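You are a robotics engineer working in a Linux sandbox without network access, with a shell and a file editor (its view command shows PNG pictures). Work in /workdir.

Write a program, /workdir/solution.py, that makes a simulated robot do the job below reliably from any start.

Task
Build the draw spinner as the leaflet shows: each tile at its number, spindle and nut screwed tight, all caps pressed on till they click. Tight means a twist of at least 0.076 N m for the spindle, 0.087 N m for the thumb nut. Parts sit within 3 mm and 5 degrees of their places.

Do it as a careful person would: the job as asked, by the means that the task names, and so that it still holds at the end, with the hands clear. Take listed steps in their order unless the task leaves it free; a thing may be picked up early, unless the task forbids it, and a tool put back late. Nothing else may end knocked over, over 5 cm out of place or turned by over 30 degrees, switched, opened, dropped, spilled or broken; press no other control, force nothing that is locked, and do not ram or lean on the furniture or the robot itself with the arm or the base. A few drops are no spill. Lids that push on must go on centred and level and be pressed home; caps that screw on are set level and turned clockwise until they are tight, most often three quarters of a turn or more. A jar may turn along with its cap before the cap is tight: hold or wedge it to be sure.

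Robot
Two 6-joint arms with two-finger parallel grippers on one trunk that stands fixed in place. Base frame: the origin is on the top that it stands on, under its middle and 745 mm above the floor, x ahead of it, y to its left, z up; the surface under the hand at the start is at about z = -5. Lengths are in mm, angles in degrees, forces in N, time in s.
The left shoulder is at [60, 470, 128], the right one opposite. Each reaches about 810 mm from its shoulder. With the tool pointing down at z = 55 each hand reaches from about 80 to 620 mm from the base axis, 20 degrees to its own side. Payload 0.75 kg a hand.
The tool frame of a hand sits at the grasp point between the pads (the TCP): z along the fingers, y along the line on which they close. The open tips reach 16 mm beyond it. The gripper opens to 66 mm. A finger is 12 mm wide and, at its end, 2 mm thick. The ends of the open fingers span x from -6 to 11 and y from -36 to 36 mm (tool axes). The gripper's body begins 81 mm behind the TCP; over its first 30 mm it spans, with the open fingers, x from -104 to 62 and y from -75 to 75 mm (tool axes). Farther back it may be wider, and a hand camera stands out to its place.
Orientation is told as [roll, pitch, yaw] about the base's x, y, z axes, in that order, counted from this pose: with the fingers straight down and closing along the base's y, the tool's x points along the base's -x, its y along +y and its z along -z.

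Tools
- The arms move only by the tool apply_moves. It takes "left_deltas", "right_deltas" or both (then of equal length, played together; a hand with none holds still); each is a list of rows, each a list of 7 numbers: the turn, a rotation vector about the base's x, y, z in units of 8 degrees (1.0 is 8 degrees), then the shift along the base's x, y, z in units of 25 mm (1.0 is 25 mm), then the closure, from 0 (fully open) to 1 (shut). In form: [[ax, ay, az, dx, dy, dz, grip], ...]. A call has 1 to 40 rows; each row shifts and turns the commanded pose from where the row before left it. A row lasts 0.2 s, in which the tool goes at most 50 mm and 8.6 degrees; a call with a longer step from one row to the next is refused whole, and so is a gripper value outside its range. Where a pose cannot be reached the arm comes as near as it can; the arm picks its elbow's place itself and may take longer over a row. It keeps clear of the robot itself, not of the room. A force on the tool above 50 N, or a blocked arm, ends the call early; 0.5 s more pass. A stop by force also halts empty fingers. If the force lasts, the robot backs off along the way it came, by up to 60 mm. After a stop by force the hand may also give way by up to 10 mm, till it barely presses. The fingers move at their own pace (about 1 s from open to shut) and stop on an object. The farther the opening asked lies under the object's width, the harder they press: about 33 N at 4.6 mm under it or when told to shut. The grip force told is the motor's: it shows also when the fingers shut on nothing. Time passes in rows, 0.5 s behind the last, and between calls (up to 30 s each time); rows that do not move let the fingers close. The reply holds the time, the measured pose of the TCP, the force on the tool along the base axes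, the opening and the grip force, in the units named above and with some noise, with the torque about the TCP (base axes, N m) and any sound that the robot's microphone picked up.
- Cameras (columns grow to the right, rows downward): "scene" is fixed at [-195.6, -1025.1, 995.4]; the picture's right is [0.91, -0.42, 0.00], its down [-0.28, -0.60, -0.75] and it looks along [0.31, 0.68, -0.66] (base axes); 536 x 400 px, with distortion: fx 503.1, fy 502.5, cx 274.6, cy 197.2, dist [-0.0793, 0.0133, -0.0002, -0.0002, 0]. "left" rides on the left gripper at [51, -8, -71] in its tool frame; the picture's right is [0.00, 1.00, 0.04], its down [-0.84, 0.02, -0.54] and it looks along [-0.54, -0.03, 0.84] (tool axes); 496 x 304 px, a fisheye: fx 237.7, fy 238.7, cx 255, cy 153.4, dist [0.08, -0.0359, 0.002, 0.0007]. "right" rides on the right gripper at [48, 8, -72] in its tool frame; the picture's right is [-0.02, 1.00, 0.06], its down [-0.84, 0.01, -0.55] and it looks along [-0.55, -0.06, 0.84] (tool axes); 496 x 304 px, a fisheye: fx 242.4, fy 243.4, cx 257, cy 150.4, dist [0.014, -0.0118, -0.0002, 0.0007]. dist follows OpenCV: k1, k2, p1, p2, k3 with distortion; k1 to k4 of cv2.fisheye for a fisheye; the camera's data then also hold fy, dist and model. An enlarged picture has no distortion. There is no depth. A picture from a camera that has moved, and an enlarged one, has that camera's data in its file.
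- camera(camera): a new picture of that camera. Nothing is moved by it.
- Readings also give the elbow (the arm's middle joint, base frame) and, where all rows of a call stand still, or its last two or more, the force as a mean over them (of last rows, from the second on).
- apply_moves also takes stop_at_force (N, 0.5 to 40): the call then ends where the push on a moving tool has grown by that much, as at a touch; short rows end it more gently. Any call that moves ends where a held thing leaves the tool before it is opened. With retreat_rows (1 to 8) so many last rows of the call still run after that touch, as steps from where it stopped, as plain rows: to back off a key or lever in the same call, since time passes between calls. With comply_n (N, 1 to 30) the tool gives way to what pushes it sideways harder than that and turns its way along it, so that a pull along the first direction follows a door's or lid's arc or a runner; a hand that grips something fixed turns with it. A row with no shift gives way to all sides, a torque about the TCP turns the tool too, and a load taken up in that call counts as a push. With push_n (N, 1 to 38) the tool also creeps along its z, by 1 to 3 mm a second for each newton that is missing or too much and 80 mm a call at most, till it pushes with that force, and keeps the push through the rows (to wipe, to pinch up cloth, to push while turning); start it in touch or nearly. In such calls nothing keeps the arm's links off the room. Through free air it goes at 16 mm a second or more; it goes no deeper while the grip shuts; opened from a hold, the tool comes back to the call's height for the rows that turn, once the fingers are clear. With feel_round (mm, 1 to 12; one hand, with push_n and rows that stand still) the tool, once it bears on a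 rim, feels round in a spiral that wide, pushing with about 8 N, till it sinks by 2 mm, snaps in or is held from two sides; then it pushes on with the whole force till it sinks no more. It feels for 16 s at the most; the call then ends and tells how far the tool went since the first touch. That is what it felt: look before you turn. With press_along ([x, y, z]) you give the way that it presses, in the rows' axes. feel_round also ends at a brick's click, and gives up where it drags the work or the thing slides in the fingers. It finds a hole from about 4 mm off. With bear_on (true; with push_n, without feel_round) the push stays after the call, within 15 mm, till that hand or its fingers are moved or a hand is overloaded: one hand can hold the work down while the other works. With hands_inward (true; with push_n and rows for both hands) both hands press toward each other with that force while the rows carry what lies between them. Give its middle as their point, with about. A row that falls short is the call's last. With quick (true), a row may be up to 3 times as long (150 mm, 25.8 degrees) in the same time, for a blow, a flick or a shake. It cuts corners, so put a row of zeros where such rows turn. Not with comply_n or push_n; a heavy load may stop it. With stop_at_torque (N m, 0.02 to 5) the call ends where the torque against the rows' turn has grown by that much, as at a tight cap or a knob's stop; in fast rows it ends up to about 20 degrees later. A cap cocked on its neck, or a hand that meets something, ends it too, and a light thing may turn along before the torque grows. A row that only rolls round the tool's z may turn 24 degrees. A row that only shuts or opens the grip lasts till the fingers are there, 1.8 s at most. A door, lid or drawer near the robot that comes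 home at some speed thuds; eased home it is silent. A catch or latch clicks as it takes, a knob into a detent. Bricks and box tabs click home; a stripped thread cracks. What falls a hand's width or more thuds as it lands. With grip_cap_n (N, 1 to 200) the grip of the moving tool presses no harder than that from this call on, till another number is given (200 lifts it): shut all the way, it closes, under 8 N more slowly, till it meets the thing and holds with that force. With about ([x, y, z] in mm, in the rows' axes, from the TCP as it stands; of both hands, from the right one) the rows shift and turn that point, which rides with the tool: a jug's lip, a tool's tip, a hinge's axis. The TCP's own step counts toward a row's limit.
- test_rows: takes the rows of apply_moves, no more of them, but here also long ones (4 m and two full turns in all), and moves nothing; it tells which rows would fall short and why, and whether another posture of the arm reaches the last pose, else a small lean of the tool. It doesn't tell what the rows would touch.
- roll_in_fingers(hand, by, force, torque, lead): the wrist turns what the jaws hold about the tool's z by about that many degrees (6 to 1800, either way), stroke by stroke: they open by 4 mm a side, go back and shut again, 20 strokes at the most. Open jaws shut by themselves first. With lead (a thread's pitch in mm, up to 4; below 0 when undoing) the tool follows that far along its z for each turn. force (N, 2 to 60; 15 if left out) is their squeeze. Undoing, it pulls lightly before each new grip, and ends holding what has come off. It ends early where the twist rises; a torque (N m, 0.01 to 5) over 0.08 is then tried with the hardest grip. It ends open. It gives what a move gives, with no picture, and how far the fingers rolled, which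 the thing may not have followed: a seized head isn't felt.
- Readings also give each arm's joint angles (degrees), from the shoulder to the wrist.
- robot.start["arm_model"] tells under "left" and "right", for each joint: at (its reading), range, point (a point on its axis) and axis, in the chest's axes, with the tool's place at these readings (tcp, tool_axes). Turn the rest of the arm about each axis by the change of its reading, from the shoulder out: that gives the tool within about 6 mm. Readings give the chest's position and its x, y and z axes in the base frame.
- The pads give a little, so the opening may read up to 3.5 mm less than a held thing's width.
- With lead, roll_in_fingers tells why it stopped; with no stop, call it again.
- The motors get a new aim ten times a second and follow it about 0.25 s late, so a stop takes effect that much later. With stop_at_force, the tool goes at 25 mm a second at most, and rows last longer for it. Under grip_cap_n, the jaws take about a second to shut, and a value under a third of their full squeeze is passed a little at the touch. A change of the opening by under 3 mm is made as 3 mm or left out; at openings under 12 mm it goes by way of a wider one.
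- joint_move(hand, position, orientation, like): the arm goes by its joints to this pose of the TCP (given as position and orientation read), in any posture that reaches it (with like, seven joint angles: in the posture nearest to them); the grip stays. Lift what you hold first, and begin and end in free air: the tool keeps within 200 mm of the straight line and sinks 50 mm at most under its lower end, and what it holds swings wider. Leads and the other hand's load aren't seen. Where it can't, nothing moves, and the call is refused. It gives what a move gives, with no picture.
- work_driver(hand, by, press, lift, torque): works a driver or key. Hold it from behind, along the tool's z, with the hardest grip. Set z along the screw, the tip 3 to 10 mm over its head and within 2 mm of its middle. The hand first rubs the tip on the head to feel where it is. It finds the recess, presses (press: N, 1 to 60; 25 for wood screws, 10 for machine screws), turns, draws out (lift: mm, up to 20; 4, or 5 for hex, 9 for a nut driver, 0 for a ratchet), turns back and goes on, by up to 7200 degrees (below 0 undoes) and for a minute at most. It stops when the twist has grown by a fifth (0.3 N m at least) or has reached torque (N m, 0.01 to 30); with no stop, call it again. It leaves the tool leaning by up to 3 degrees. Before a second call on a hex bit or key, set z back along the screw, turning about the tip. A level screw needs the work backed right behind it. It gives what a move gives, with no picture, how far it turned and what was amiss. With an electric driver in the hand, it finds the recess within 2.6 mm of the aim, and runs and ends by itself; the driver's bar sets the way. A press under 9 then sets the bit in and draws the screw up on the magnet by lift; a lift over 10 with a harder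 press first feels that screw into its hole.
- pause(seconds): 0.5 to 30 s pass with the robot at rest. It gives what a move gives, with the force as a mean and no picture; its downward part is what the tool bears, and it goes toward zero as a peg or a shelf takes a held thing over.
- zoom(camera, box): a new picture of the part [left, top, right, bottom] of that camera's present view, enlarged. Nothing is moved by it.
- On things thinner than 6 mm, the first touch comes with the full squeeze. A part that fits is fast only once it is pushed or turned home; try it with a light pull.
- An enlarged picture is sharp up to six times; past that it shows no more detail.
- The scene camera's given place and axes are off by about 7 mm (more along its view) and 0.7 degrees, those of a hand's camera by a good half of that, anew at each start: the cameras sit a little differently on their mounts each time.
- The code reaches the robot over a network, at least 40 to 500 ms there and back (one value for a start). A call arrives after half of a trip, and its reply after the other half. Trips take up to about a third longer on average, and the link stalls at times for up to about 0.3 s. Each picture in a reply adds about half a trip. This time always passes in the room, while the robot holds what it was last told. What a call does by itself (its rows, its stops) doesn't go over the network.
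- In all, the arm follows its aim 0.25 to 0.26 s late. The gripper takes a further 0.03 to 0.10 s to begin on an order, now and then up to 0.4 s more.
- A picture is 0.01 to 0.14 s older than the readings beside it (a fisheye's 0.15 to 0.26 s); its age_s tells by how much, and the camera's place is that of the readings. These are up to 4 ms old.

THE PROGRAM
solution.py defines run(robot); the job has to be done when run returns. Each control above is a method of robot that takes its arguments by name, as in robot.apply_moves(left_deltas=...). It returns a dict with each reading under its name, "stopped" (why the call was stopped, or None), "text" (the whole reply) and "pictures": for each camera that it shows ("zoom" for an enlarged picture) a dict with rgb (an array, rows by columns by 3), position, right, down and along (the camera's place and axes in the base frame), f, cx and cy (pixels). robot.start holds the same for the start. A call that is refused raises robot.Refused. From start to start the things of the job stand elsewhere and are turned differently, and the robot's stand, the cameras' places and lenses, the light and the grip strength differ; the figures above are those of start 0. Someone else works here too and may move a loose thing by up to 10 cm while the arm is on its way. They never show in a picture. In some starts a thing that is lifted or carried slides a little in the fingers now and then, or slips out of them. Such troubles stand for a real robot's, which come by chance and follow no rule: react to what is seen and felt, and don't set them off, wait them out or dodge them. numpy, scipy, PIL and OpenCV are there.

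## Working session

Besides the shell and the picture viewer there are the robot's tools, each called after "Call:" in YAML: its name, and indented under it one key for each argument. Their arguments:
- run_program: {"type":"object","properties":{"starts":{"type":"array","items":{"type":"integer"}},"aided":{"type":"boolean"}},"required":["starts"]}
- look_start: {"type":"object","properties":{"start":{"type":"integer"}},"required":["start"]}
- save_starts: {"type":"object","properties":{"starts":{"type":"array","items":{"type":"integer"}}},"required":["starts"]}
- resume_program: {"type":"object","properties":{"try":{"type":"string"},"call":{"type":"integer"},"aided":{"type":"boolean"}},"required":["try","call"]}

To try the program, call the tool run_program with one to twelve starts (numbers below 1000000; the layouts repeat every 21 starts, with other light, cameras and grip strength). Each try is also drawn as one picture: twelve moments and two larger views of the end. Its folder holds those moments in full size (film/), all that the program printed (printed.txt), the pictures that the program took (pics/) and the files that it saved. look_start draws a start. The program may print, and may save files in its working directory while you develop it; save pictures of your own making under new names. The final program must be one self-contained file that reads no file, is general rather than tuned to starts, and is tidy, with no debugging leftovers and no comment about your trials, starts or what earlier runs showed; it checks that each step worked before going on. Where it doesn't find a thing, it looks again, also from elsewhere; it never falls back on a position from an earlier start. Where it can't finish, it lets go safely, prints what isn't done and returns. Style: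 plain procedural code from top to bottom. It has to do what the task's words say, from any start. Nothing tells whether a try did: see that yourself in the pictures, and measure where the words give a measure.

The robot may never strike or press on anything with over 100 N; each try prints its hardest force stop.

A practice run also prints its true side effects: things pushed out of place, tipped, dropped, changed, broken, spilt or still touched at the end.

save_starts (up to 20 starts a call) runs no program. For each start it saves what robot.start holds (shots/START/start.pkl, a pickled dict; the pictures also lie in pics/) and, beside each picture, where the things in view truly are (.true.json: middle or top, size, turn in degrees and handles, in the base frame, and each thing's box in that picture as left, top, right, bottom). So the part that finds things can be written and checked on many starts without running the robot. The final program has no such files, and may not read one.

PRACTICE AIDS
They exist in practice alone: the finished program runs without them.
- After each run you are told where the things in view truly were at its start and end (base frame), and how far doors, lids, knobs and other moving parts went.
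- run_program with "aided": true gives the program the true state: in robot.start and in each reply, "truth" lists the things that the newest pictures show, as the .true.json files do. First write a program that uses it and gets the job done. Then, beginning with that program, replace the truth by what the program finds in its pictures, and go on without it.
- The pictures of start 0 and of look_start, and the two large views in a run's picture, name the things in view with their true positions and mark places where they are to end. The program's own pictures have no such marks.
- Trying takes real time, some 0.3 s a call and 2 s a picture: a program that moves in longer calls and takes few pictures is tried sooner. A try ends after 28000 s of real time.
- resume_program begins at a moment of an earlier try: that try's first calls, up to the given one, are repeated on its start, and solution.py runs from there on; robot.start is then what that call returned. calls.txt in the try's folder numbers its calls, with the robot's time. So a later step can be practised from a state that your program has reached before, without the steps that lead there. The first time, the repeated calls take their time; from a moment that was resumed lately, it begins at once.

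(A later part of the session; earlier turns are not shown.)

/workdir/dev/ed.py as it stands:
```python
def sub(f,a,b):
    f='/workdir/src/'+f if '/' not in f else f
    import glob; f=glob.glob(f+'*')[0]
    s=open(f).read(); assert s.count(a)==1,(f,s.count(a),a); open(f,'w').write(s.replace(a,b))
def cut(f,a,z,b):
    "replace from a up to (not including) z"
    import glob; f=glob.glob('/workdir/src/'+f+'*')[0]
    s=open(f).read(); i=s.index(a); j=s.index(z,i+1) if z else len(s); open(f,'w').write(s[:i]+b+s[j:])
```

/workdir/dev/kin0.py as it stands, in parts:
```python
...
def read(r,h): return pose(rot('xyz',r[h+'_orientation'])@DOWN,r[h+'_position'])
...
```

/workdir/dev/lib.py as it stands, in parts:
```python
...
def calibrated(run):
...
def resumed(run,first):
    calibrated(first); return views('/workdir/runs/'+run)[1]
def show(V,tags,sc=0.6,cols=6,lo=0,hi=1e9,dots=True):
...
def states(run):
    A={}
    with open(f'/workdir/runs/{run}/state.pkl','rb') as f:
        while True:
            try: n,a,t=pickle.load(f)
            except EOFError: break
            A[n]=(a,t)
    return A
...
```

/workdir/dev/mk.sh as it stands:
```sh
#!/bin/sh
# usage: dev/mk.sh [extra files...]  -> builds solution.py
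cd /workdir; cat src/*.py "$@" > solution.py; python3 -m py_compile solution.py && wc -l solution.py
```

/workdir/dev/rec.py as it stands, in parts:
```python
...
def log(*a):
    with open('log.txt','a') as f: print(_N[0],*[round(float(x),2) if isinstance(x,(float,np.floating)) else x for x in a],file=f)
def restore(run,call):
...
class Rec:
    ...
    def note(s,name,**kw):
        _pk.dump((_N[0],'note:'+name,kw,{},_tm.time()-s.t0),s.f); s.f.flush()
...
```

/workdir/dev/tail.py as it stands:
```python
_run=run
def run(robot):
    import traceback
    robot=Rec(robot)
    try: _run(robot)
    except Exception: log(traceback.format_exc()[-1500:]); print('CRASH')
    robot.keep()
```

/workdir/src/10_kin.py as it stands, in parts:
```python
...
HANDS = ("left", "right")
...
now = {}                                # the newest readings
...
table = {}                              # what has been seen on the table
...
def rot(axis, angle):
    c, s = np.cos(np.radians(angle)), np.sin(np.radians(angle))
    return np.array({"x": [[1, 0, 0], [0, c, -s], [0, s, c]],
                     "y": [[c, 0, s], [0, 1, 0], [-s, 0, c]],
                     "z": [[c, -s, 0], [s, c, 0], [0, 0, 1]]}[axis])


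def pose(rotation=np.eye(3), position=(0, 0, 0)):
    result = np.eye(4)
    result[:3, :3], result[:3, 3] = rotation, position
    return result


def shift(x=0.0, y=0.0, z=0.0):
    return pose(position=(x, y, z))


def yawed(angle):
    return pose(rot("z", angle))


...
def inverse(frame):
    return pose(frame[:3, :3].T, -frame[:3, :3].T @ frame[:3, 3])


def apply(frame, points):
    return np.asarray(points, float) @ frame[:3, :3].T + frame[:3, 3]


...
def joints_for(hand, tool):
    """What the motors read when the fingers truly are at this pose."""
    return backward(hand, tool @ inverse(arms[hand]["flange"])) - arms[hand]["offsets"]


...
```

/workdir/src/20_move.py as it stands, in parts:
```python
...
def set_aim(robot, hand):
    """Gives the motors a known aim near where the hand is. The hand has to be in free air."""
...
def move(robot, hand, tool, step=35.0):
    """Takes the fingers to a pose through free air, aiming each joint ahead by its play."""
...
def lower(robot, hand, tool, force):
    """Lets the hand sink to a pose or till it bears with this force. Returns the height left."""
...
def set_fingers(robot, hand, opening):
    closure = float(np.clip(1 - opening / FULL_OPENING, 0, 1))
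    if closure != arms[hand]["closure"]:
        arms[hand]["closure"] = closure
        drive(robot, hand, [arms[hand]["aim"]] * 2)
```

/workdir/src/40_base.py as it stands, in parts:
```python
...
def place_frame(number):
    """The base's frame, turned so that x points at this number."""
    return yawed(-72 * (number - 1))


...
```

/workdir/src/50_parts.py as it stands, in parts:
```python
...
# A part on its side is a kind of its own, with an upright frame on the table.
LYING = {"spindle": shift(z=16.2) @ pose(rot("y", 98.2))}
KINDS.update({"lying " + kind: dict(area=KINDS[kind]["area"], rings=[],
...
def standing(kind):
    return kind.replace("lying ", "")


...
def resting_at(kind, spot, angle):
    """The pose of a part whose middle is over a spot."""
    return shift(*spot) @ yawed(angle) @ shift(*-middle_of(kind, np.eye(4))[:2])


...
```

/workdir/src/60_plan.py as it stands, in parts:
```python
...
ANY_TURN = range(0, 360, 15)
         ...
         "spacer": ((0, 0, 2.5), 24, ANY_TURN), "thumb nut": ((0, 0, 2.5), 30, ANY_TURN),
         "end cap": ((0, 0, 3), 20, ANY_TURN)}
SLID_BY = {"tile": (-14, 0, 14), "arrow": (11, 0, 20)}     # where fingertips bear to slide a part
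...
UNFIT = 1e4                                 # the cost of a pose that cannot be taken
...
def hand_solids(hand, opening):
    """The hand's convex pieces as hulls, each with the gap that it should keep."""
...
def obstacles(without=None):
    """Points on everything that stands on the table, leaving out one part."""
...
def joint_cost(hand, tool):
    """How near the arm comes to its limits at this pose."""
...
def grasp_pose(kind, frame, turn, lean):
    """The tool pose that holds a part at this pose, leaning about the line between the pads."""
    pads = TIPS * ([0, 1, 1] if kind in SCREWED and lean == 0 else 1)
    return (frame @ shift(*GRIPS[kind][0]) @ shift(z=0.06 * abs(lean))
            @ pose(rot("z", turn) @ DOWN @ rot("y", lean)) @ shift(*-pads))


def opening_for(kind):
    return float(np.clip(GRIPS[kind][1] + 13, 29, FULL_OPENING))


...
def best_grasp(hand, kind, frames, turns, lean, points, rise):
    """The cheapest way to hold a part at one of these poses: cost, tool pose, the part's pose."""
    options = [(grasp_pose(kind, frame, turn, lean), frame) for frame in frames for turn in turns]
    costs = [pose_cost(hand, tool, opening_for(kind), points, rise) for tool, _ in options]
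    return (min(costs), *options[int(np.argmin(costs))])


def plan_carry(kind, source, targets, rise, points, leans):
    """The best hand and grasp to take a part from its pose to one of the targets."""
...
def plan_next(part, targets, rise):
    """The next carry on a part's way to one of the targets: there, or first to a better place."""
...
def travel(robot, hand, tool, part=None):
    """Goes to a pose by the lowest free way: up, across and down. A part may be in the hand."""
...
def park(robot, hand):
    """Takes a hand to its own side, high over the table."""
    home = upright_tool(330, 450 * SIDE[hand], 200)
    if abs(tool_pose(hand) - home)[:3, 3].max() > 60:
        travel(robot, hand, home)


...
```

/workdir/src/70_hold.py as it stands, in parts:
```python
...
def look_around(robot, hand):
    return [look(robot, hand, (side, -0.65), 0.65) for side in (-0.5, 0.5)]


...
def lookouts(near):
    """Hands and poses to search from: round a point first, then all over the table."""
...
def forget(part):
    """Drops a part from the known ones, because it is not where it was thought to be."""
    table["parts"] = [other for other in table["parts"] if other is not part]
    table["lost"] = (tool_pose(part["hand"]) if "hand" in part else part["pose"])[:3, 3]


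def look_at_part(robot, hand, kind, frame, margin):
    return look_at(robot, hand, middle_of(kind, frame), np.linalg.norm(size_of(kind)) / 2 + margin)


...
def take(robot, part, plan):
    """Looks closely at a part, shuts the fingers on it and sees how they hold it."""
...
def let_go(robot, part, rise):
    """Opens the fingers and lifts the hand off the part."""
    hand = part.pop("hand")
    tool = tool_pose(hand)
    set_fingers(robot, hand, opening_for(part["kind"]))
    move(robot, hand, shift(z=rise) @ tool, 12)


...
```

```bash
cd /workdir/dev && python3 - <<'EOF'
from ed import *
sub('50','''LYING = {"spindle": shift(z=16.2) @ pose(rot("y", 98.2))}''','''LYING = {"spindle": shift(z=16.2) @ pose(rot("y", 98.2)), "stud cap": shift(z=8) @ pose(rot("y", 90)),
         "end cap": shift(z=10) @ pose(rot("y", 90))}''')
sub('60','''         "end cap": ((0, 0, 3), 20, ANY_TURN)}''','''         "end cap": ((0, 0, 3), 20, ANY_TURN), "lying stud cap": ((6.5, 0, 3.5), 16, (0, 180)),
         "lying end cap": ((7.5, 0, 5), 20, (0, 180))}''')
EOF
grep -m1 "PLAN.*stud cap" ../runs/036_start62/log.txt | cut -c1-60
cat > ex13.py <<'EOF'
def run(robot):
    now.update(robot.start); restore('036_start62',CALL); table['tried']=[]
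    for h in HANDS: set_aim(robot,h)
    for k,part in enumerate([p for p in table['parts'] if p['kind'].endswith('cap')]):
        if k==2 and part['kind']=='stud cap': continue
        kind=part['kind']
        plan=plan_carry(kind,part['pose'],[part['pose']@yawed(a)@shift(-7)@LYING[kind] for a in ANY_TURN[k%2*12:k%2*12+12]],40,obstacles(part),(44,-44))
        log('lay',kind,plan['cost'])
        if plan['cost']>=UNFIT: continue
        take(robot,part,plan); hand=part['hand']; t=plan['target']@inverse(part['held'])
        travel(robot,hand,shift(z=25)@t,part); move(robot,hand,shift(z=12)@t,15); lower(robot,hand,t,2.5); let_go(robot,part,40); forget(part)
    for hand,tool in itertools.islice(lookouts(table['lost']),4):
        travel(robot,hand,tool); set_fingers(robot,hand,66); look_around(robot,hand); robot.note('search')
    T=[t for t in now['truth'] if 'cap' in t['name']]; park(robot,'right'); T=[t for t in robot.camera(camera='scene')['truth']+robot.camera(camera='right')['truth']+T if 'cap' in t['name']]
    T=list({tuple(t['centre']):t for t in T}.values()); log(T)
    for t in T:
        kind='lying '+('end cap' if 'end' in t['name'] else 'stud cap'); f=resting_at(kind,(t['centre'][0]+4,t['centre'][1],table['z']),0)
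        for lean in (0,40):
            c,tool,_=best_grasp('right',standing(kind),[f@shift(7)],ANY_TURN,lean,obstacles(),40)
            if c<UNFIT:
                set_fingers(robot,'right',opening_for(kind)); travel(robot,'right',shift(z=40)@tool); look_at_part(robot,'right',kind,f,18); robot.note('close',kind=kind,pose=f)
    park(robot,'right'); log('END')
EOF
sed -i "s/CALL/$(grep -m1 'PLAN.*stud cap' ../runs/036_start62/log.txt | cut -d' ' -f1)/" ex13.py; ./mk.sh dev/rec.py dev/ex13.py dev/tail.py
```

```text
297 PLAN None 60.76 stud cap None right 60.76 60.76 lean 0 N
1872 solution.py
```

Call:
resume_program:
  try: "036_start62"
  call: 297
  aided: true

```text
start 62: the program ran to its end; ended at 465 s after 2 calls; force stops 0; side effects: none; picture: runs/038_start62/film.png
truly, at the start (base frame, mm): yellow team tile middle [376.0, 359.0, 1.0], turned 163.0 degrees; green team tile middle [142.0, 308.0, 1.0], turned -179.0 degrees; red team tile middle [466.0, 163.0, 1.0], turned -122.0 degrees; blue team tile middle [560.0, -367.0, 1.0], turned -120.0 degrees; purple team tile middle [349.0, 214.0, 1.0], turned -81.0 degrees; ball bearing middle [247.0, -323.0, -1.0], turned -89.0 degrees; spinner arrow middle [235.0, 183.0, 4.0], turned -98.0 degrees; white spacer middle [140.0, -273.0, -1.0], turned -94.0 degrees; brass stud cap middle [313.0, -234.0, 0.0], turned 123.0 degrees; brass stud cap middle [362.0, -477.0, 0.0], turned -88.0 degrees; brass stud cap middle [291.0, -269.0, 0.0], turned -170.0 degrees; brass stud cap middle [287.0, -405.0, 0.0], turned -65.0 degrees; brass stud cap middle [466.0, -57.0, 0.0], turned 171.0 degrees; spindle middle [378.0, -260.0, 3.0], turned -37.0 degrees; thumb nut middle [394.0,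 -373.0, 0.0], turned -73.0 degrees; green end cap middle [306.0, -346.0, 2.0], turned 155.0 degrees
truly, at the end (base frame, mm): yellow team tile middle [258.0, -54.0, 26.0], turned -91.0 degrees; green team tile middle [304.0, 7.0, 26.0], turned -163.0 degrees; red team tile middle [377.0, -18.0, 26.0], turned 125.0 degrees; blue team tile middle [377.0, -95.0, 26.0], turned 53.0 degrees; purple team tile middle [302.0, -118.0, 26.0], turned -19.0 degrees; ball bearing middle [247.0, -323.0, -1.0], turned -89.0 degrees; spinner arrow middle [235.0, 183.0, 4.0], turned -98.0 degrees; white spacer middle [140.0, -273.0, -1.0], turned -94.0 degrees; brass stud cap middle [313.0, -234.0, 0.0], turned 123.0 degrees; brass stud cap middle [362.0, -477.0, 0.0], turned -88.0 degrees; brass stud cap middle [291.0, -269.0, 0.0], turned -170.0 degrees; brass stud cap middle [287.0, -405.0, 0.0], turned -65.0 degrees; brass stud cap middle [466.0, -57.0, 0.0], turned 171.0 degrees; spindle middle [378.0, -260.0, 3.0], turned -37.0 degrees; thumb nut middle [394.0, -373.0, 0.0], turned -73.0 degrees; green end cap middle [306.0, -346.0, 2.0], turned 155.0 degrees
CRASH
```

```bash
cd /workdir && grep -vE "settle|lower| at | shut| close" runs/038*/log.txt | cut -c1-1200; tail -2 runs/038*/calls.txt | cut -c1-200; cd dev; python3 - <<'EOF'
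exec(open("lib.py").read())
V=resumed('038_start62','036_start62'); n=min(v['n'] for v in V if v['tag']=='search'); show(V,('close',),0.55,6,lo=n,dots=False)
EOF
```

```text
299 lay stud cap 10000.0
299 lay stud cap 10000.0
299 lay end cap 10000.0
299 lay stud cap 10000.0
299 lay stud cap 10000.0
299 Traceback (most recent call last):
  File "solution.py", line 1870, in run
    try: _run(robot)
         ~~~~^^^^^^^
  File "solution.py", line 1855, in run
    for hand,tool in itertools.islice(lookouts(table['lost']),4):
                                               ~~~~~^^^^^^^^
KeyError: 'lost'

298 464.0 s joint_move
299 464.9 s joint_moveTraceback (most recent call last):
  File "<stdin>", line 2, in <module>
ValueError: min() iterable argument is empty
```

View /workdir/dev/out/a.png

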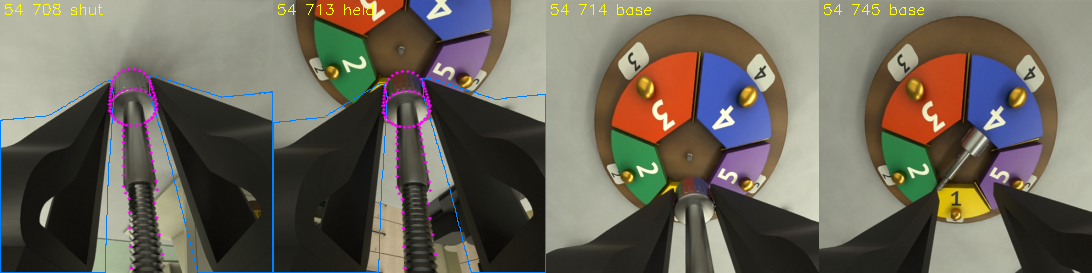

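```bash
cd /workdir/dev && sed -i 's/(44,-44))/STEEP_LEANS)/; s/ANY_TURN\[k%2\*12:k%2\*12+12\]/ANY_TURN[k%2*8:k%2*8+16]/' ex13.py && ./mk.sh dev/rec.py dev/ex13.py dev/tail.py
```

```text
1872 solution.py
```

Call:
resume_program:
  try: "036_start62"
  call: 297
  aided: true

```text
start 62: the program ran to its end; ended at 465 s after 2 calls; force stops 0; side effects: none; picture: runs/039_start62/film.png
truly, at the start (base frame, mm): yellow team tile middle [376.0, 359.0, 1.0], turned 163.0 degrees; green team tile middle [142.0, 308.0, 1.0], turned -179.0 degrees; red team tile middle [466.0, 163.0, 1.0], turned -122.0 degrees; blue team tile middle [560.0, -367.0, 1.0], turned -120.0 degrees; purple team tile middle [349.0, 214.0, 1.0], turned -81.0 degrees; ball bearing middle [247.0, -323.0, -1.0], turned -89.0 degrees; spinner arrow middle [235.0, 183.0, 4.0], turned -98.0 degrees; white spacer middle [140.0, -273.0, -1.0], turned -94.0 degrees; brass stud cap middle [313.0, -234.0, 0.0], turned 123.0 degrees; brass stud cap middle [362.0, -477.0, 0.0], turned -88.0 degrees; brass stud cap middle [291.0, -269.0, 0.0], turned -170.0 degrees; brass stud cap middle [287.0, -405.0, 0.0], turned -65.0 degrees; brass stud cap middle [466.0, -57.0, 0.0], turned 171.0 degrees; spindle middle [378.0, -260.0, 3.0], turned -37.0 degrees; thumb nut middle [394.0, -373.0, 0.0], turned -73.0 degrees; green end cap middle [306.0, -346.0, 2.0], turned 155.0 degrees
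truly, at the end (base frame, mm): yellow team tile middle [258.0, -54.0, 26.0], turned -91.0 degrees; green team tile middle [304.0, 7.0, 26.0], turned -163.0 degrees; red team tile middle [377.0, -18.0, 26.0], turned 125.0 degrees; blue team tile middle [377.0, -95.0, 26.0], turned 53.0 degrees; purple team tile middle [302.0, -118.0, 26.0], turned -19.0 degrees; ball bearing middle [247.0, -323.0, -1.0], turned -89.0 degrees; spinner arrow middle [235.0, 183.0, 4.0], turned -98.0 degrees; white spacer middle [140.0, -273.0, -1.0], turned -94.0 degrees; brass stud cap middle [313.0, -234.0, 0.0], turned 123.0 degrees; brass stud cap middle [362.0, -477.0, 0.0], turned -88.0 degrees; brass stud cap middle [291.0, -269.0, 0.0], turned -170.0 degrees; brass stud cap middle [287.0, -405.0, 0.0], turned -65.0 degrees; brass stud cap middle [466.0, -57.0, 0.0], turned 171.0 degrees; spindle middle [378.0, -260.0, 3.0], turned -37.0 degrees; thumb nut middle [394.0, -373.0, 0.0], turned -73.0 degrees; green end cap middle [306.0, -346.0, 2.0], turned 155.0 degrees
CRASH
```

```bash
cd /workdir && grep -vE "settle|lower| at | shut| close" runs/039*/log.txt | sed "s/'size[^]]*\]//g; s/'foot_top_z[^}]*//g" | cut -c1-900; tail -1 runs/039*/calls.txt | cut -c1-200; cd dev; python3 - <<'EOF'
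exec(open("lib.py").read())
V=resumed('039_start62','036_start62'); n=min(v['n'] for v in V if v['tag']=='search'); show(V,('close',),0.55,6,lo=n,dots=False)
EOF
```

```text
299 lay stud cap 10000.0
299 lay stud cap 10000.0
299 lay end cap 10000.0
299 lay stud cap 10000.0
299 lay stud cap 10000.0
299 Traceback (most recent call last):
  File "solution.py", line 1870, in run
    try: _run(robot)
         ~~~~^^^^^^^
  File "solution.py", line 1855, in run
    for hand,tool in itertools.islice(lookouts(table['lost']),4):
                                               ~~~~~^^^^^^^^
KeyError: 'lost'

299 464.9 s joint_moveTraceback (most recent call last):
  File "<stdin>", line 2, in <module>
ValueError: min() iterable argument is empty
```

```bash
cd /workdir/dev && cat > t1.py <<'EOF'
exec(open("lib.py").read())
import time
np.set_printoptions(precision=1,suppress=True,linewidth=200); log=print
run='036_start62'; calibrated(run); A=states(run); table.update(A[297][1]); table['tried']=[]
part=[p for p in table['parts'] if p['kind']=='stud cap'][0]; pts=obstacles(part); kind='stud cap'; print(part['pose'][:3,3],table['z'])
for lean in (36,-36,40,-40,30,-30):
  for turn in (0,180):
    for a in (0,180):
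        t=grasp_pose(kind,part['pose']@yawed(a)@shift(-7)@LYING[kind],turn,lean)
        if t[2,2]<0: print(lean,turn,a,round(joint_cost('right',t)),joints_for('right',t).round(),np.array([apply(t,h.points)[:,2].min()-table['z'] for h,w in hand_solids('right',29)]))
for p in [p for p in table['parts'] if p['kind'].endswith('cap')]:
  for a in (0,100,200):
    q=dict(p); p.update(kind='lying '+p['kind'],pose=p['pose']@yawed(a))
    try: plan_next(p,[table['base']@place_frame(1)@shift(80,0,15)],18)
    except Trouble: pass
    p.update(q)
EOF
python3 t1.py | cut -c1-150
```

```text
[ 287.7 -405.7   -7.9] -7.393653391004058
36 180 0 10000 [   8.   48.   96.   10.   95. -171.] [ 2.6 22.6  2.6 22.6 17.6 77.8 -7.4]
36 180 180 10000 [  48.   79.  163. -126.   51.  177.] [ 2.6 22.6  2.6 22.6 17.6 77.8 -7.4]
-36 0 0 0 [ 8. 47. 95.  9. 95.  9.] [ -0.4  15.7  -0.4  15.7 -22.7  71.5  74.6]
-36 0 180 10000 [  49.   75.  164. -127.   54.    2.] [ -0.4  15.7  -0.4  15.7 -22.7  71.5  74.6]
40 180 0 10000 [   9.   51.   99.    9.   92. -171.] [ 2.9 25.7  2.9 25.7 25.4 89.2 -0.8]
40 180 180 10000 [  43.   86.  162. -123.   41.  168.] [ 2.9 25.7  2.9 25.7 25.4 89.2 -0.8]
-40 0 0 0 [ 9. 49. 97.  9. 92.  9.] [ -0.   19.7  -0.   19.7 -12.7  83.2  76.9]
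-40 0 180 10000 [  45.   83.  163. -125.   44.   -7.] [ -0.   19.7  -0.   19.7 -12.7  83.3  76.9]
30 180 0 10000 [   8.   44.   93.   10.  100. -172.] [  2.3  17.8   2.3  17.8   5.7  60.  -17.2]
30 180 180 10000 [  54.   66.  165. -126.   65. -170.] [  2.3  17.9   2.3  17.9   5.7  60.  -17.2]
-30 0 0 0 [  8.  43.  92.  10. 100.   8.] [ -1.    7.7  -1.    7.7 -37.4  53.2  70.5]
-30 0 180 10000 [  56.   61.  165. -127.   69.   15.] [ -1.    7.7  -1.    7.7 -37.4  53.2  70.6]
PLAN None 10000.0 lying stud cap None None 10000.0 10000.0 lean None None [ 287.7 -405.7   -7.9] [0. 0. 0.]
PLAN None 10000.0 lying stud cap None None 10000.0 10000.0 lean None None [ 287.7 -405.7   -7.9] [0. 0. 0.]
PLAN None 10000.0 lying stud cap None None 10000.0 10000.0 lean None None [ 287.7 -405.7   -7.9] [0. 0. 0.]
PLAN None 10000.0 lying stud cap None None 10000.0 10000.0 lean None None [ 312.  -234.8   -8. ] [0. 0. 0.]
PLAN None 10000.0 lying stud cap None None 10000.0 10000.0 lean None None [ 312.  -234.8   -8. ] [0. 0. 0.]
PLAN None 10000.0 lying stud cap None None 10000.0 10000.0 lean None None [ 312.  -234.8   -8. ] [0. 0. 0.]
PLAN None 10000.0 lying stud cap None None 10000.0 10000.0 lean None None [ 290.1 -269.8   -8. ] [0. 0. 0.]
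PLAN None 10000.0 lying stud cap None None 10000.0 10000.0 lean None None [ 290.1 -269.8   -8. ] [0. 0. 0.]
PLAN None 10000.0 lying stud cap None None 10000.0 10000.0 lean None None [ 290.1 -269.8   -8. ] [0. 0. 0.]
PLAN None 251.63268190875638 lying end cap None right 10000.0 251.63268190875638 lean 0 lying end cap [ 306.4 -346.6   -8.1] [184.3  -7.4  -7.4]
PLAN None 253.0054120026488 lying end cap None right 10000.0 253.0054120026488 lean 0 lying end cap [ 306.4 -346.6   -8.1] [184.2  -7.4  -7.4]
PLAN None 280.66889730493307 lying end cap None right 10000.0 280.66889730493307 lean 0 lying end cap [ 306.4 -346.6   -8.1] [184.2  -7.4  -7.4]
PLAN None 10000.0 lying stud cap None None 10000.0 10000.0 lean None None [466.9 -57.6  -7.7] [0. 0. 0.]
PLAN None 10000.0 lying stud cap None None 10000.0 10000.0 lean None None [466.9 -57.6  -7.7] [0. 0. 0.]
PLAN None 10000.0 lying stud cap None None 10000.0 10000.0 lean None None [466.9 -57.6  -7.7] [0. 0. 0.]
PLAN None 10000.0 lying stud cap None None 10000.0 10000.0 lean None None [ 362.2 -478.4   -7.7] [0. 0. 0.]
PLAN None 10000.0 lying stud cap None None 10000.0 10000.0 lean None None [ 362.2 -478.4   -7.7] [0. 0. 0.]
PLAN None 10000.0 lying stud cap None None 10000.0 10000.0 lean None None [ 362.2 -478.4   -7.7] [0. 0. 0.]
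```

```bash
cd /workdir && wc -l src/* && cat dev/mk.sh && cat dev/ed.py && grep -n "lying" src/* | head -80
```

```text
   15 src/00_head.py
  139 src/10_kin.py
  167 src/20_move.py
  210 src/30_see.py
  101 src/40_base.py
   68 src/45_cal.py
   28 src/47_leaflet.py
  272 src/50_parts.py
  263 src/60_plan.py
  247 src/70_hold.py
  189 src/80_mount.py
   99 src/90_run.py
 1798 total
#!/bin/sh
# usage: dev/mk.sh [extra files...]  -> builds solution.py
cd /workdir; cat src/*.py "$@" > solution.py; python3 -m py_compile solution.py && wc -l solution.py
def sub(f,a,b):
    f='/workdir/src/'+f if '/' not in f else f
    import glob; f=glob.glob(f+'*')[0]
    s=open(f).read(); assert s.count(a)==1,(f,s.count(a),a); open(f,'w').write(s.replace(a,b))
def cut(f,a,z,b):
    "replace from a up to (not including) z"
    import glob; f=glob.glob('/workdir/src/'+f+'*')[0]
    s=open(f).read(); i=s.index(a); j=s.index(z,i+1) if z else len(s); open(f,'w').write(s[:i]+b+s[j:])
src/50_parts.py:27:KINDS.update({"lying " + kind: dict(area=KINDS[kind]["area"], rings=[],
src/50_parts.py:35:    return kind.replace("lying ", "")
src/50_parts.py:147:    """The middle and area of each patch of a mask, taken as lying at this height."""
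src/60_plan.py:7:         "spindle": ((0, 0, 8), 26, ANY_TURN), "lying spindle": ((38, 0, 3), 11, (0, 180)),
src/60_plan.py:10:         "end cap": ((0, 0, 3), 20, ANY_TURN), "lying stud cap": ((6.5, 0, 3.5), 16, (0, 180)),
src/60_plan.py:11:         "lying end cap": ((7.5, 0, 5), 20, (0, 180))}
src/60_plan.py:15:STEEP_LEANS = (40, -40, 36, -36, 44, -44)   # with which a lying part can be stood up
src/60_plan.py:147:    """The poses of a lying part's frame in which the part stands at this place."""
```

```bash
cd /workdir && cat src/00_head* src/10_kin* src/20_move*
```

```text
"""Builds the draw spinner: tiles, stud caps, spindle, bearing, arrow, spacer, thumb nut, end cap.

Lengths are in mm, angles in degrees, forces in N. A pose is a 4 x 4 matrix. A part's frame lies in
the middle of its underside, on the axis of its hole. The base's frame lies in the middle of its
top face, with x toward the number 1.
"""
import functools
import itertools

import cv2
import numpy as np
from scipy import ndimage
from scipy.optimize import least_squares
from scipy.spatial import ConvexHull, cKDTree

# ---------------------------------------------------------------- the arms

HANDS = ("left", "right")
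SIDE = {"left": 1, "right": -1}
UPPER_ARM, FOREARM, HAND_LENGTH = 305.9, 300.0, 199.75
FULL_OPENING = 66.0
TIPS = np.array([3.9, 0.0, 16.1])                       # midway between the fingertips, tool frame
PLAY = np.array([0.27, 0.57, 0.52, 0.16, 0.15, 0.38])   # lag at which each joint breaks loose
STIFFNESS = np.array([0.9, 4.3, 3.9, 0.2, 0.65, 0.18])  # N m for each degree of lag
LIMITS = np.array([[-170, 8.5, 5, -170, 6, -172], [170, 175, 164, 170, 125, 172]])
DOWN = np.diag([-1.0, 1.0, -1.0])
LINK_TO_TOOL = np.array([[0, 0, 1.0], [0, 1, 0], [-1, 0, 0]])

now = {}                                # the newest readings
arms = {hand: {} for hand in HANDS}     # calibration and motor aim of each arm
sounds = []                             # all that the microphone has picked up
table = {}                              # what has been seen on the table


class Trouble(Exception):
    """A step did not work."""


def rot(axis, angle):
    c, s = np.cos(np.radians(angle)), np.sin(np.radians(angle))
    return np.array({"x": [[1, 0, 0], [0, c, -s], [0, s, c]],
                     "y": [[c, 0, s], [0, 1, 0], [-s, 0, c]],
                     "z": [[c, -s, 0], [s, c, 0], [0, 0, 1]]}[axis])


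def pose(rotation=np.eye(3), position=(0, 0, 0)):
    result = np.eye(4)
    result[:3, :3], result[:3, 3] = rotation, position
    return result


def shift(x=0.0, y=0.0, z=0.0):
    return pose(position=(x, y, z))


def yawed(angle):
    return pose(rot("z", angle))


def nudge(x):
    """The pose of a rotation vector followed by a shift."""
    return pose(cv2.Rodrigues(np.radians(np.array(x[:3], float)))[0], x[3:6])


def inverse(frame):
    return pose(frame[:3, :3].T, -frame[:3, :3].T @ frame[:3, 3])


def apply(frame, points):
    return np.asarray(points, float) @ frame[:3, :3].T + frame[:3, 3]


def turn_between(start, end):
    """The rotation vector from one pose to another that is less than a half turn away."""
    m = end[:3, :3] @ start[:3, :3].T
    axis = np.array([m[2, 1] - m[1, 2], m[0, 2] - m[2, 0], m[1, 0] - m[0, 1]]) / 2
    sine = np.linalg.norm(axis) + 1e-12
    return axis / sine * np.degrees(np.arctan2(sine, (np.trace(m) - 1) / 2))


def heading(vector):
    return np.degrees(np.arctan2(vector[1], vector[0]))


def levelled(frame, z):
    """The upright pose at this height that is nearest to a pose."""
    return pose(rot("z", heading(frame[:, 0])), (*frame[:2, 3], z))


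def forward(hand, q):
    """The tool pose at these joint angles: waist, shoulder, elbow, forearm, wrist, roll."""
    upper = rot("z", q[0]) @ rot("y", -q[1])
    fore = upper @ rot("y", q[2])
    last = fore @ rot("x", q[3]) @ rot("y", q[4]) @ rot("x", q[5])
    reach = upper[:, 0] * UPPER_ARM + fore[:, 0] * FOREARM + last[:, 0] * HAND_LENGTH
    return pose(last @ LINK_TO_TOOL, arms[hand]["shoulder"] + reach)


def shoulder_and_elbow(out, up):
    cosine = (out ** 2 + up ** 2 - UPPER_ARM ** 2 - FOREARM ** 2) / (2 * UPPER_ARM * FOREARM)
    bend = np.arccos(np.clip(cosine, -1, 1))
    inner = np.arctan2(FOREARM * np.sin(bend), UPPER_ARM + FOREARM * np.cos(bend))
    return np.degrees(np.arctan2(up, out) + inner), np.degrees(bend)


def backward(hand, tool):
    """The joint angles of a tool pose, with the elbow up."""
    wrist = tool[:3, 3] - tool[:3, 2] * HAND_LENGTH - arms[hand]["shoulder"]
    waist = heading(wrist)
    lift, bend = shoulder_and_elbow(np.hypot(*wrist[:2]), wrist[2])
    m = (rot("z", waist) @ rot("y", bend - lift)).T @ tool[:3, :3] @ LINK_TO_TOOL.T
    return np.array([waist, lift, bend, heading((-m[2, 0], m[1, 0])),
                     np.degrees(np.arccos(np.clip(m[0, 0], -1, 1))), heading((m[0, 2], m[0, 1]))])


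def read_pose(hand):
    roll, pitch, yaw = now[hand + "_orientation"]
    return pose(rot("z", yaw) @ rot("y", pitch) @ rot("x", roll) @ DOWN, now[hand + "_position"])


def joints(hand):
    return backward(hand, read_pose(hand))


def tool_pose(hand, q=None):
    """Where the fingers truly are when the motors read q."""
    q = joints(hand) if q is None else q
    return forward(hand, q + arms[hand]["offsets"]) @ arms[hand]["flange"]


def joints_for(hand, tool):
    """What the motors read when the fingers truly are at this pose."""
    return backward(hand, tool @ inverse(arms[hand]["flange"])) - arms[hand]["offsets"]


def camera_pose(picture):
    u, _, v = np.linalg.svd(np.array([picture["right"], picture["down"], picture["along"]]).T)
    return pose(u @ v, picture["position"])


def set_up(robot):
    now.clear()
    now.update(robot.start)
    table.clear()
    table.update(parts=[], tried=[])
    for hand in HANDS:
        lens = robot.start["pictures"][hand]
        mount = inverse(read_pose(hand)) @ camera_pose(lens)
        shoulder = np.add(now["arm_model"][hand]["point"][1], now["chest position"])
        arms[hand] = dict(shoulder=shoulder, lens=lens, told_mount=mount, mount=mount,
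                          flange=np.eye(4), offsets=np.zeros(6), closure=0.0, drags=[4.3] * 4)
        arms[hand].update(aim=joints(hand), drift=np.zeros(6))


# ---------------------------------------------------------------- moving

def joint_path(start, end, count):
    """Joint angles along which the wrist swings round the shoulder and rises evenly."""
    def polar(q):
        lift, fore = np.radians([q[1], q[1] - q[2]])
        return [q[0], UPPER_ARM * np.cos(lift) + FOREARM * np.cos(fore),
                UPPER_ARM * np.sin(lift) + FOREARM * np.sin(fore), q[3], q[4] + q[2] - q[1], q[5]]

    path = np.linspace(polar(start), polar(end), count + 1)
    path[:, 1], path[:, 2] = shoulder_and_elbow(path[:, 1], path[:, 2])
    path[:, 4] += path[:, 1] - path[:, 2]
    return path.clip(*LIMITS)


def sag(q):
    """How much the arm's own weight makes the joints lag."""
    upper, fore = np.cos(np.radians([q[1], q[1] - q[2]]))
    return np.array([0, 0.73 * upper + 0.56 * fore, -0.58 * fore, 0, 0, 0])


def rows_through(hand, aims):
    tools = [forward(hand, q + sag(q)) for q in [arms[hand]["aim"], *aims]]
    return np.array([(*turn_between(a, b) / 8, *(b - a)[:3, 3] / 25, arms[hand]["closure"])
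                     for a, b in zip(tools, tools[1:])])


def take_readings(reply):
    now.update(reply)
    if "heard" in reply:
        sounds.append(str(reply["heard"]))


def set_aim(robot, hand):
    """Gives the motors a known aim near where the hand is. The hand has to be in free air."""
    aim = joints(hand) + arms[hand]["drift"]
    tool = forward(hand, aim + sag(aim))
    m = tool[:3, :3] @ DOWN
    angles = [heading((m[2, 2], m[2, 1])), -np.degrees(np.arcsin(m[2, 0])), heading(m[:, 0])]
    take_readings(robot.joint_move(hand=hand, position=tool[:3, 3].tolist(), orientation=angles,
                                   like=now[hand + "_joint angles"]))
    arms[hand]["aim"] = aim


def drive(robot, hand, aims, **stop):
    """Gives the motors these aims one after the other. Returns False if a wanted stop came."""
    aims = np.clip(aims, *LIMITS)
    rows = rows_through(hand, [*aims, aims[-1]]).tolist()
    for first in range(0, len(rows), 40):
        take_readings(robot.apply_moves(**{hand + "_deltas": rows[first:first + 40]}, **stop))
        if now["stopped"]:
            arms[hand]["aim"] = joints(hand) - sag(joints(hand))
            if stop:
                return False
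            raise Trouble(f"the {hand} arm was stopped: {now['stopped']}")
    arms[hand]["aim"] = aims[-1]
    return True


def move(robot, hand, tool, step=35.0):
    """Takes the fingers to a pose through free air, aiming each joint ahead by its play."""
    arm, start, end = arms[hand], joints(hand), joints_for(hand, tool)
    strain = arm["aim"] - start - np.clip(arm["aim"] - start, -1, 1)
    for count in range(1, 200):
        path = joint_path(start + strain, end, count)
        aims = path[1:] + PLAY * np.clip(np.diff(path, axis=0) * count / 0.1, -1, 1) + arm["drift"]
        turns, shifts = np.linalg.norm(rows_through(hand, aims)[:, :6].reshape(-1, 2, 3), axis=2).T
        if turns.max() < 1.05 and shifts.max() < 1.95 and shifts.mean() < step / 25:
            break
    drive(robot, hand, aims)
    arm["goal"] = tool
    miss = (end - joints(hand)) * (abs(end - start) > 0.5)
    arm["drift"] = np.clip(arm["drift"] + 0.3 * miss, -0.8, 0.8)


def levers(hand, q):
    """For each joint, the torque in N m that a newton upward on the fingertips makes."""
    heights = [apply(tool_pose(hand, q + step), TIPS)[2] for step in np.eye(6) * 0.01]
    return np.degrees(heights - apply(tool_pose(hand, q), TIPS)[2]) / 0.01 / 1000


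def softness(hand):
    """How far the fingertips give way to a newton upward."""
    return 1000 * np.radians(levers(hand, joints(hand)) ** 2 / STIFFNESS).sum()


def load_on(hand):
    """The upward force on the hand as the shoulder feels it, with its own friction."""
    out = read_pose(hand)[:3, 3] - arms[hand]["shoulder"]
    force = np.array(now[hand + "_force"])
    return force[2] - out[2] * (force[:2] @ out[:2]) / (out[:2] @ out[:2])


def pressure(hand):
    """How hard a hand that has been sinking bears on something."""
    return load_on(hand) - np.percentile(arms[hand]["drags"], 70)


def settle(robot, hand, tool, tolerance=0.5):
    """Comes down to a nearby pose until it is met, each joint arriving from the same side.

    Waist and forearm are left in the middle of their play, so that they stay as the hand sinks."""
    arm, goal = arms[hand], joints_for(hand, tool)
    rise = joints_for(hand, shift(z=5) @ tool) - goal
    ahead = np.where(rise > 0, -PLAY, PLAY)
    aim, arm["goal"] = goal + ahead + arm["drift"], tool
    for count in range(12):
        path = [aim + share * (rise - 3 * ahead) for share in (1, 1, 0.5, 0.25, 0.1, 0, 0)]
        drive(robot, hand, path + [aim - ahead * [0.8, 0, 0, 0.8, 0, 0]])
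        miss = apply(tool_pose(hand) - tool, TIPS)
        log('    settle', miss, load_on(hand))  #dev
        if pressure(hand) > 3:
            return
        arm["drags"].append(load_on(hand))
        if max(np.hypot(*miss[:2]), abs(miss[2]) / 3) < tolerance + 0.07 * count:
            return
        aim = aim + np.clip(goal - joints(hand), -1, 1) / min(count + 1.3, 3)


def go_on(robot, hand, tool, step=3.0):
    """Leads the motors on from the last goal to this one, whatever the fingers meet."""
    change = joints_for(hand, tool) - joints_for(hand, arms[hand]["goal"])
    count = int(np.linalg.norm((tool - arms[hand]["goal"])[:3, 3]) / step + abs(change).max() / 6) + 1
    arms[hand]["goal"] = tool
    aim = arms[hand]["aim"]
    drive(robot, hand, joint_path(aim, aim + change, count)[1:])


def lower(robot, hand, tool, force):
    """Lets the hand sink to a pose or till it bears with this force. Returns the height left."""
    asked = (arms[hand]["goal"] - tool)[:3, 3]
    while True:
        off, give = apply(tool_pose(hand) - tool, TIPS), softness(hand)
        log('    lower', off, asked, pressure(hand))  #dev
        if off[2] < 1:
            return off[2]
        if pressure(hand) > force or off[2] - asked[2] > 8 + (force + 3) * give:
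            go_on(robot, hand, shift(z=force * give) @ arms[hand]["goal"])
            return off[2]
        asked[:2] -= 0.5 * (off[:2] - np.clip(off[:2], -0.5, 0.5))
        asked[2] -= max(min(off[2], force * give), 1.5)
        go_on(robot, hand, shift(*asked) @ tool)


def glide(robot, hand, aim, step, **stop):
    """Leads the motors evenly to an aim, no joint turning farther than the step in a row."""
    count = int(abs(aim - arms[hand]["aim"]).max() / step) + 1
    return drive(robot, hand, np.linspace(arms[hand]["aim"], aim, count + 1)[1:], **stop)


def roll_to(robot, hand, angle, step, **stop):
    """Turns the last joint alone."""
    return glide(robot, hand, np.r_[arms[hand]["aim"][:5], angle], step, **stop)


def bear_down(robot, hand, q, force):
    """Aims the joints so far past q that the fingertips push straight down with this force."""
    lag = -force * levers(hand, q) / STIFFNESS
    glide(robot, hand, q + lag + np.clip(lag, -PLAY, PLAY), 0.7)


def set_fingers(robot, hand, opening):
    closure = float(np.clip(1 - opening / FULL_OPENING, 0, 1))
    if closure != arms[hand]["closure"]:
        arms[hand]["closure"] = closure
        drive(robot, hand, [arms[hand]["aim"]] * 2)
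```

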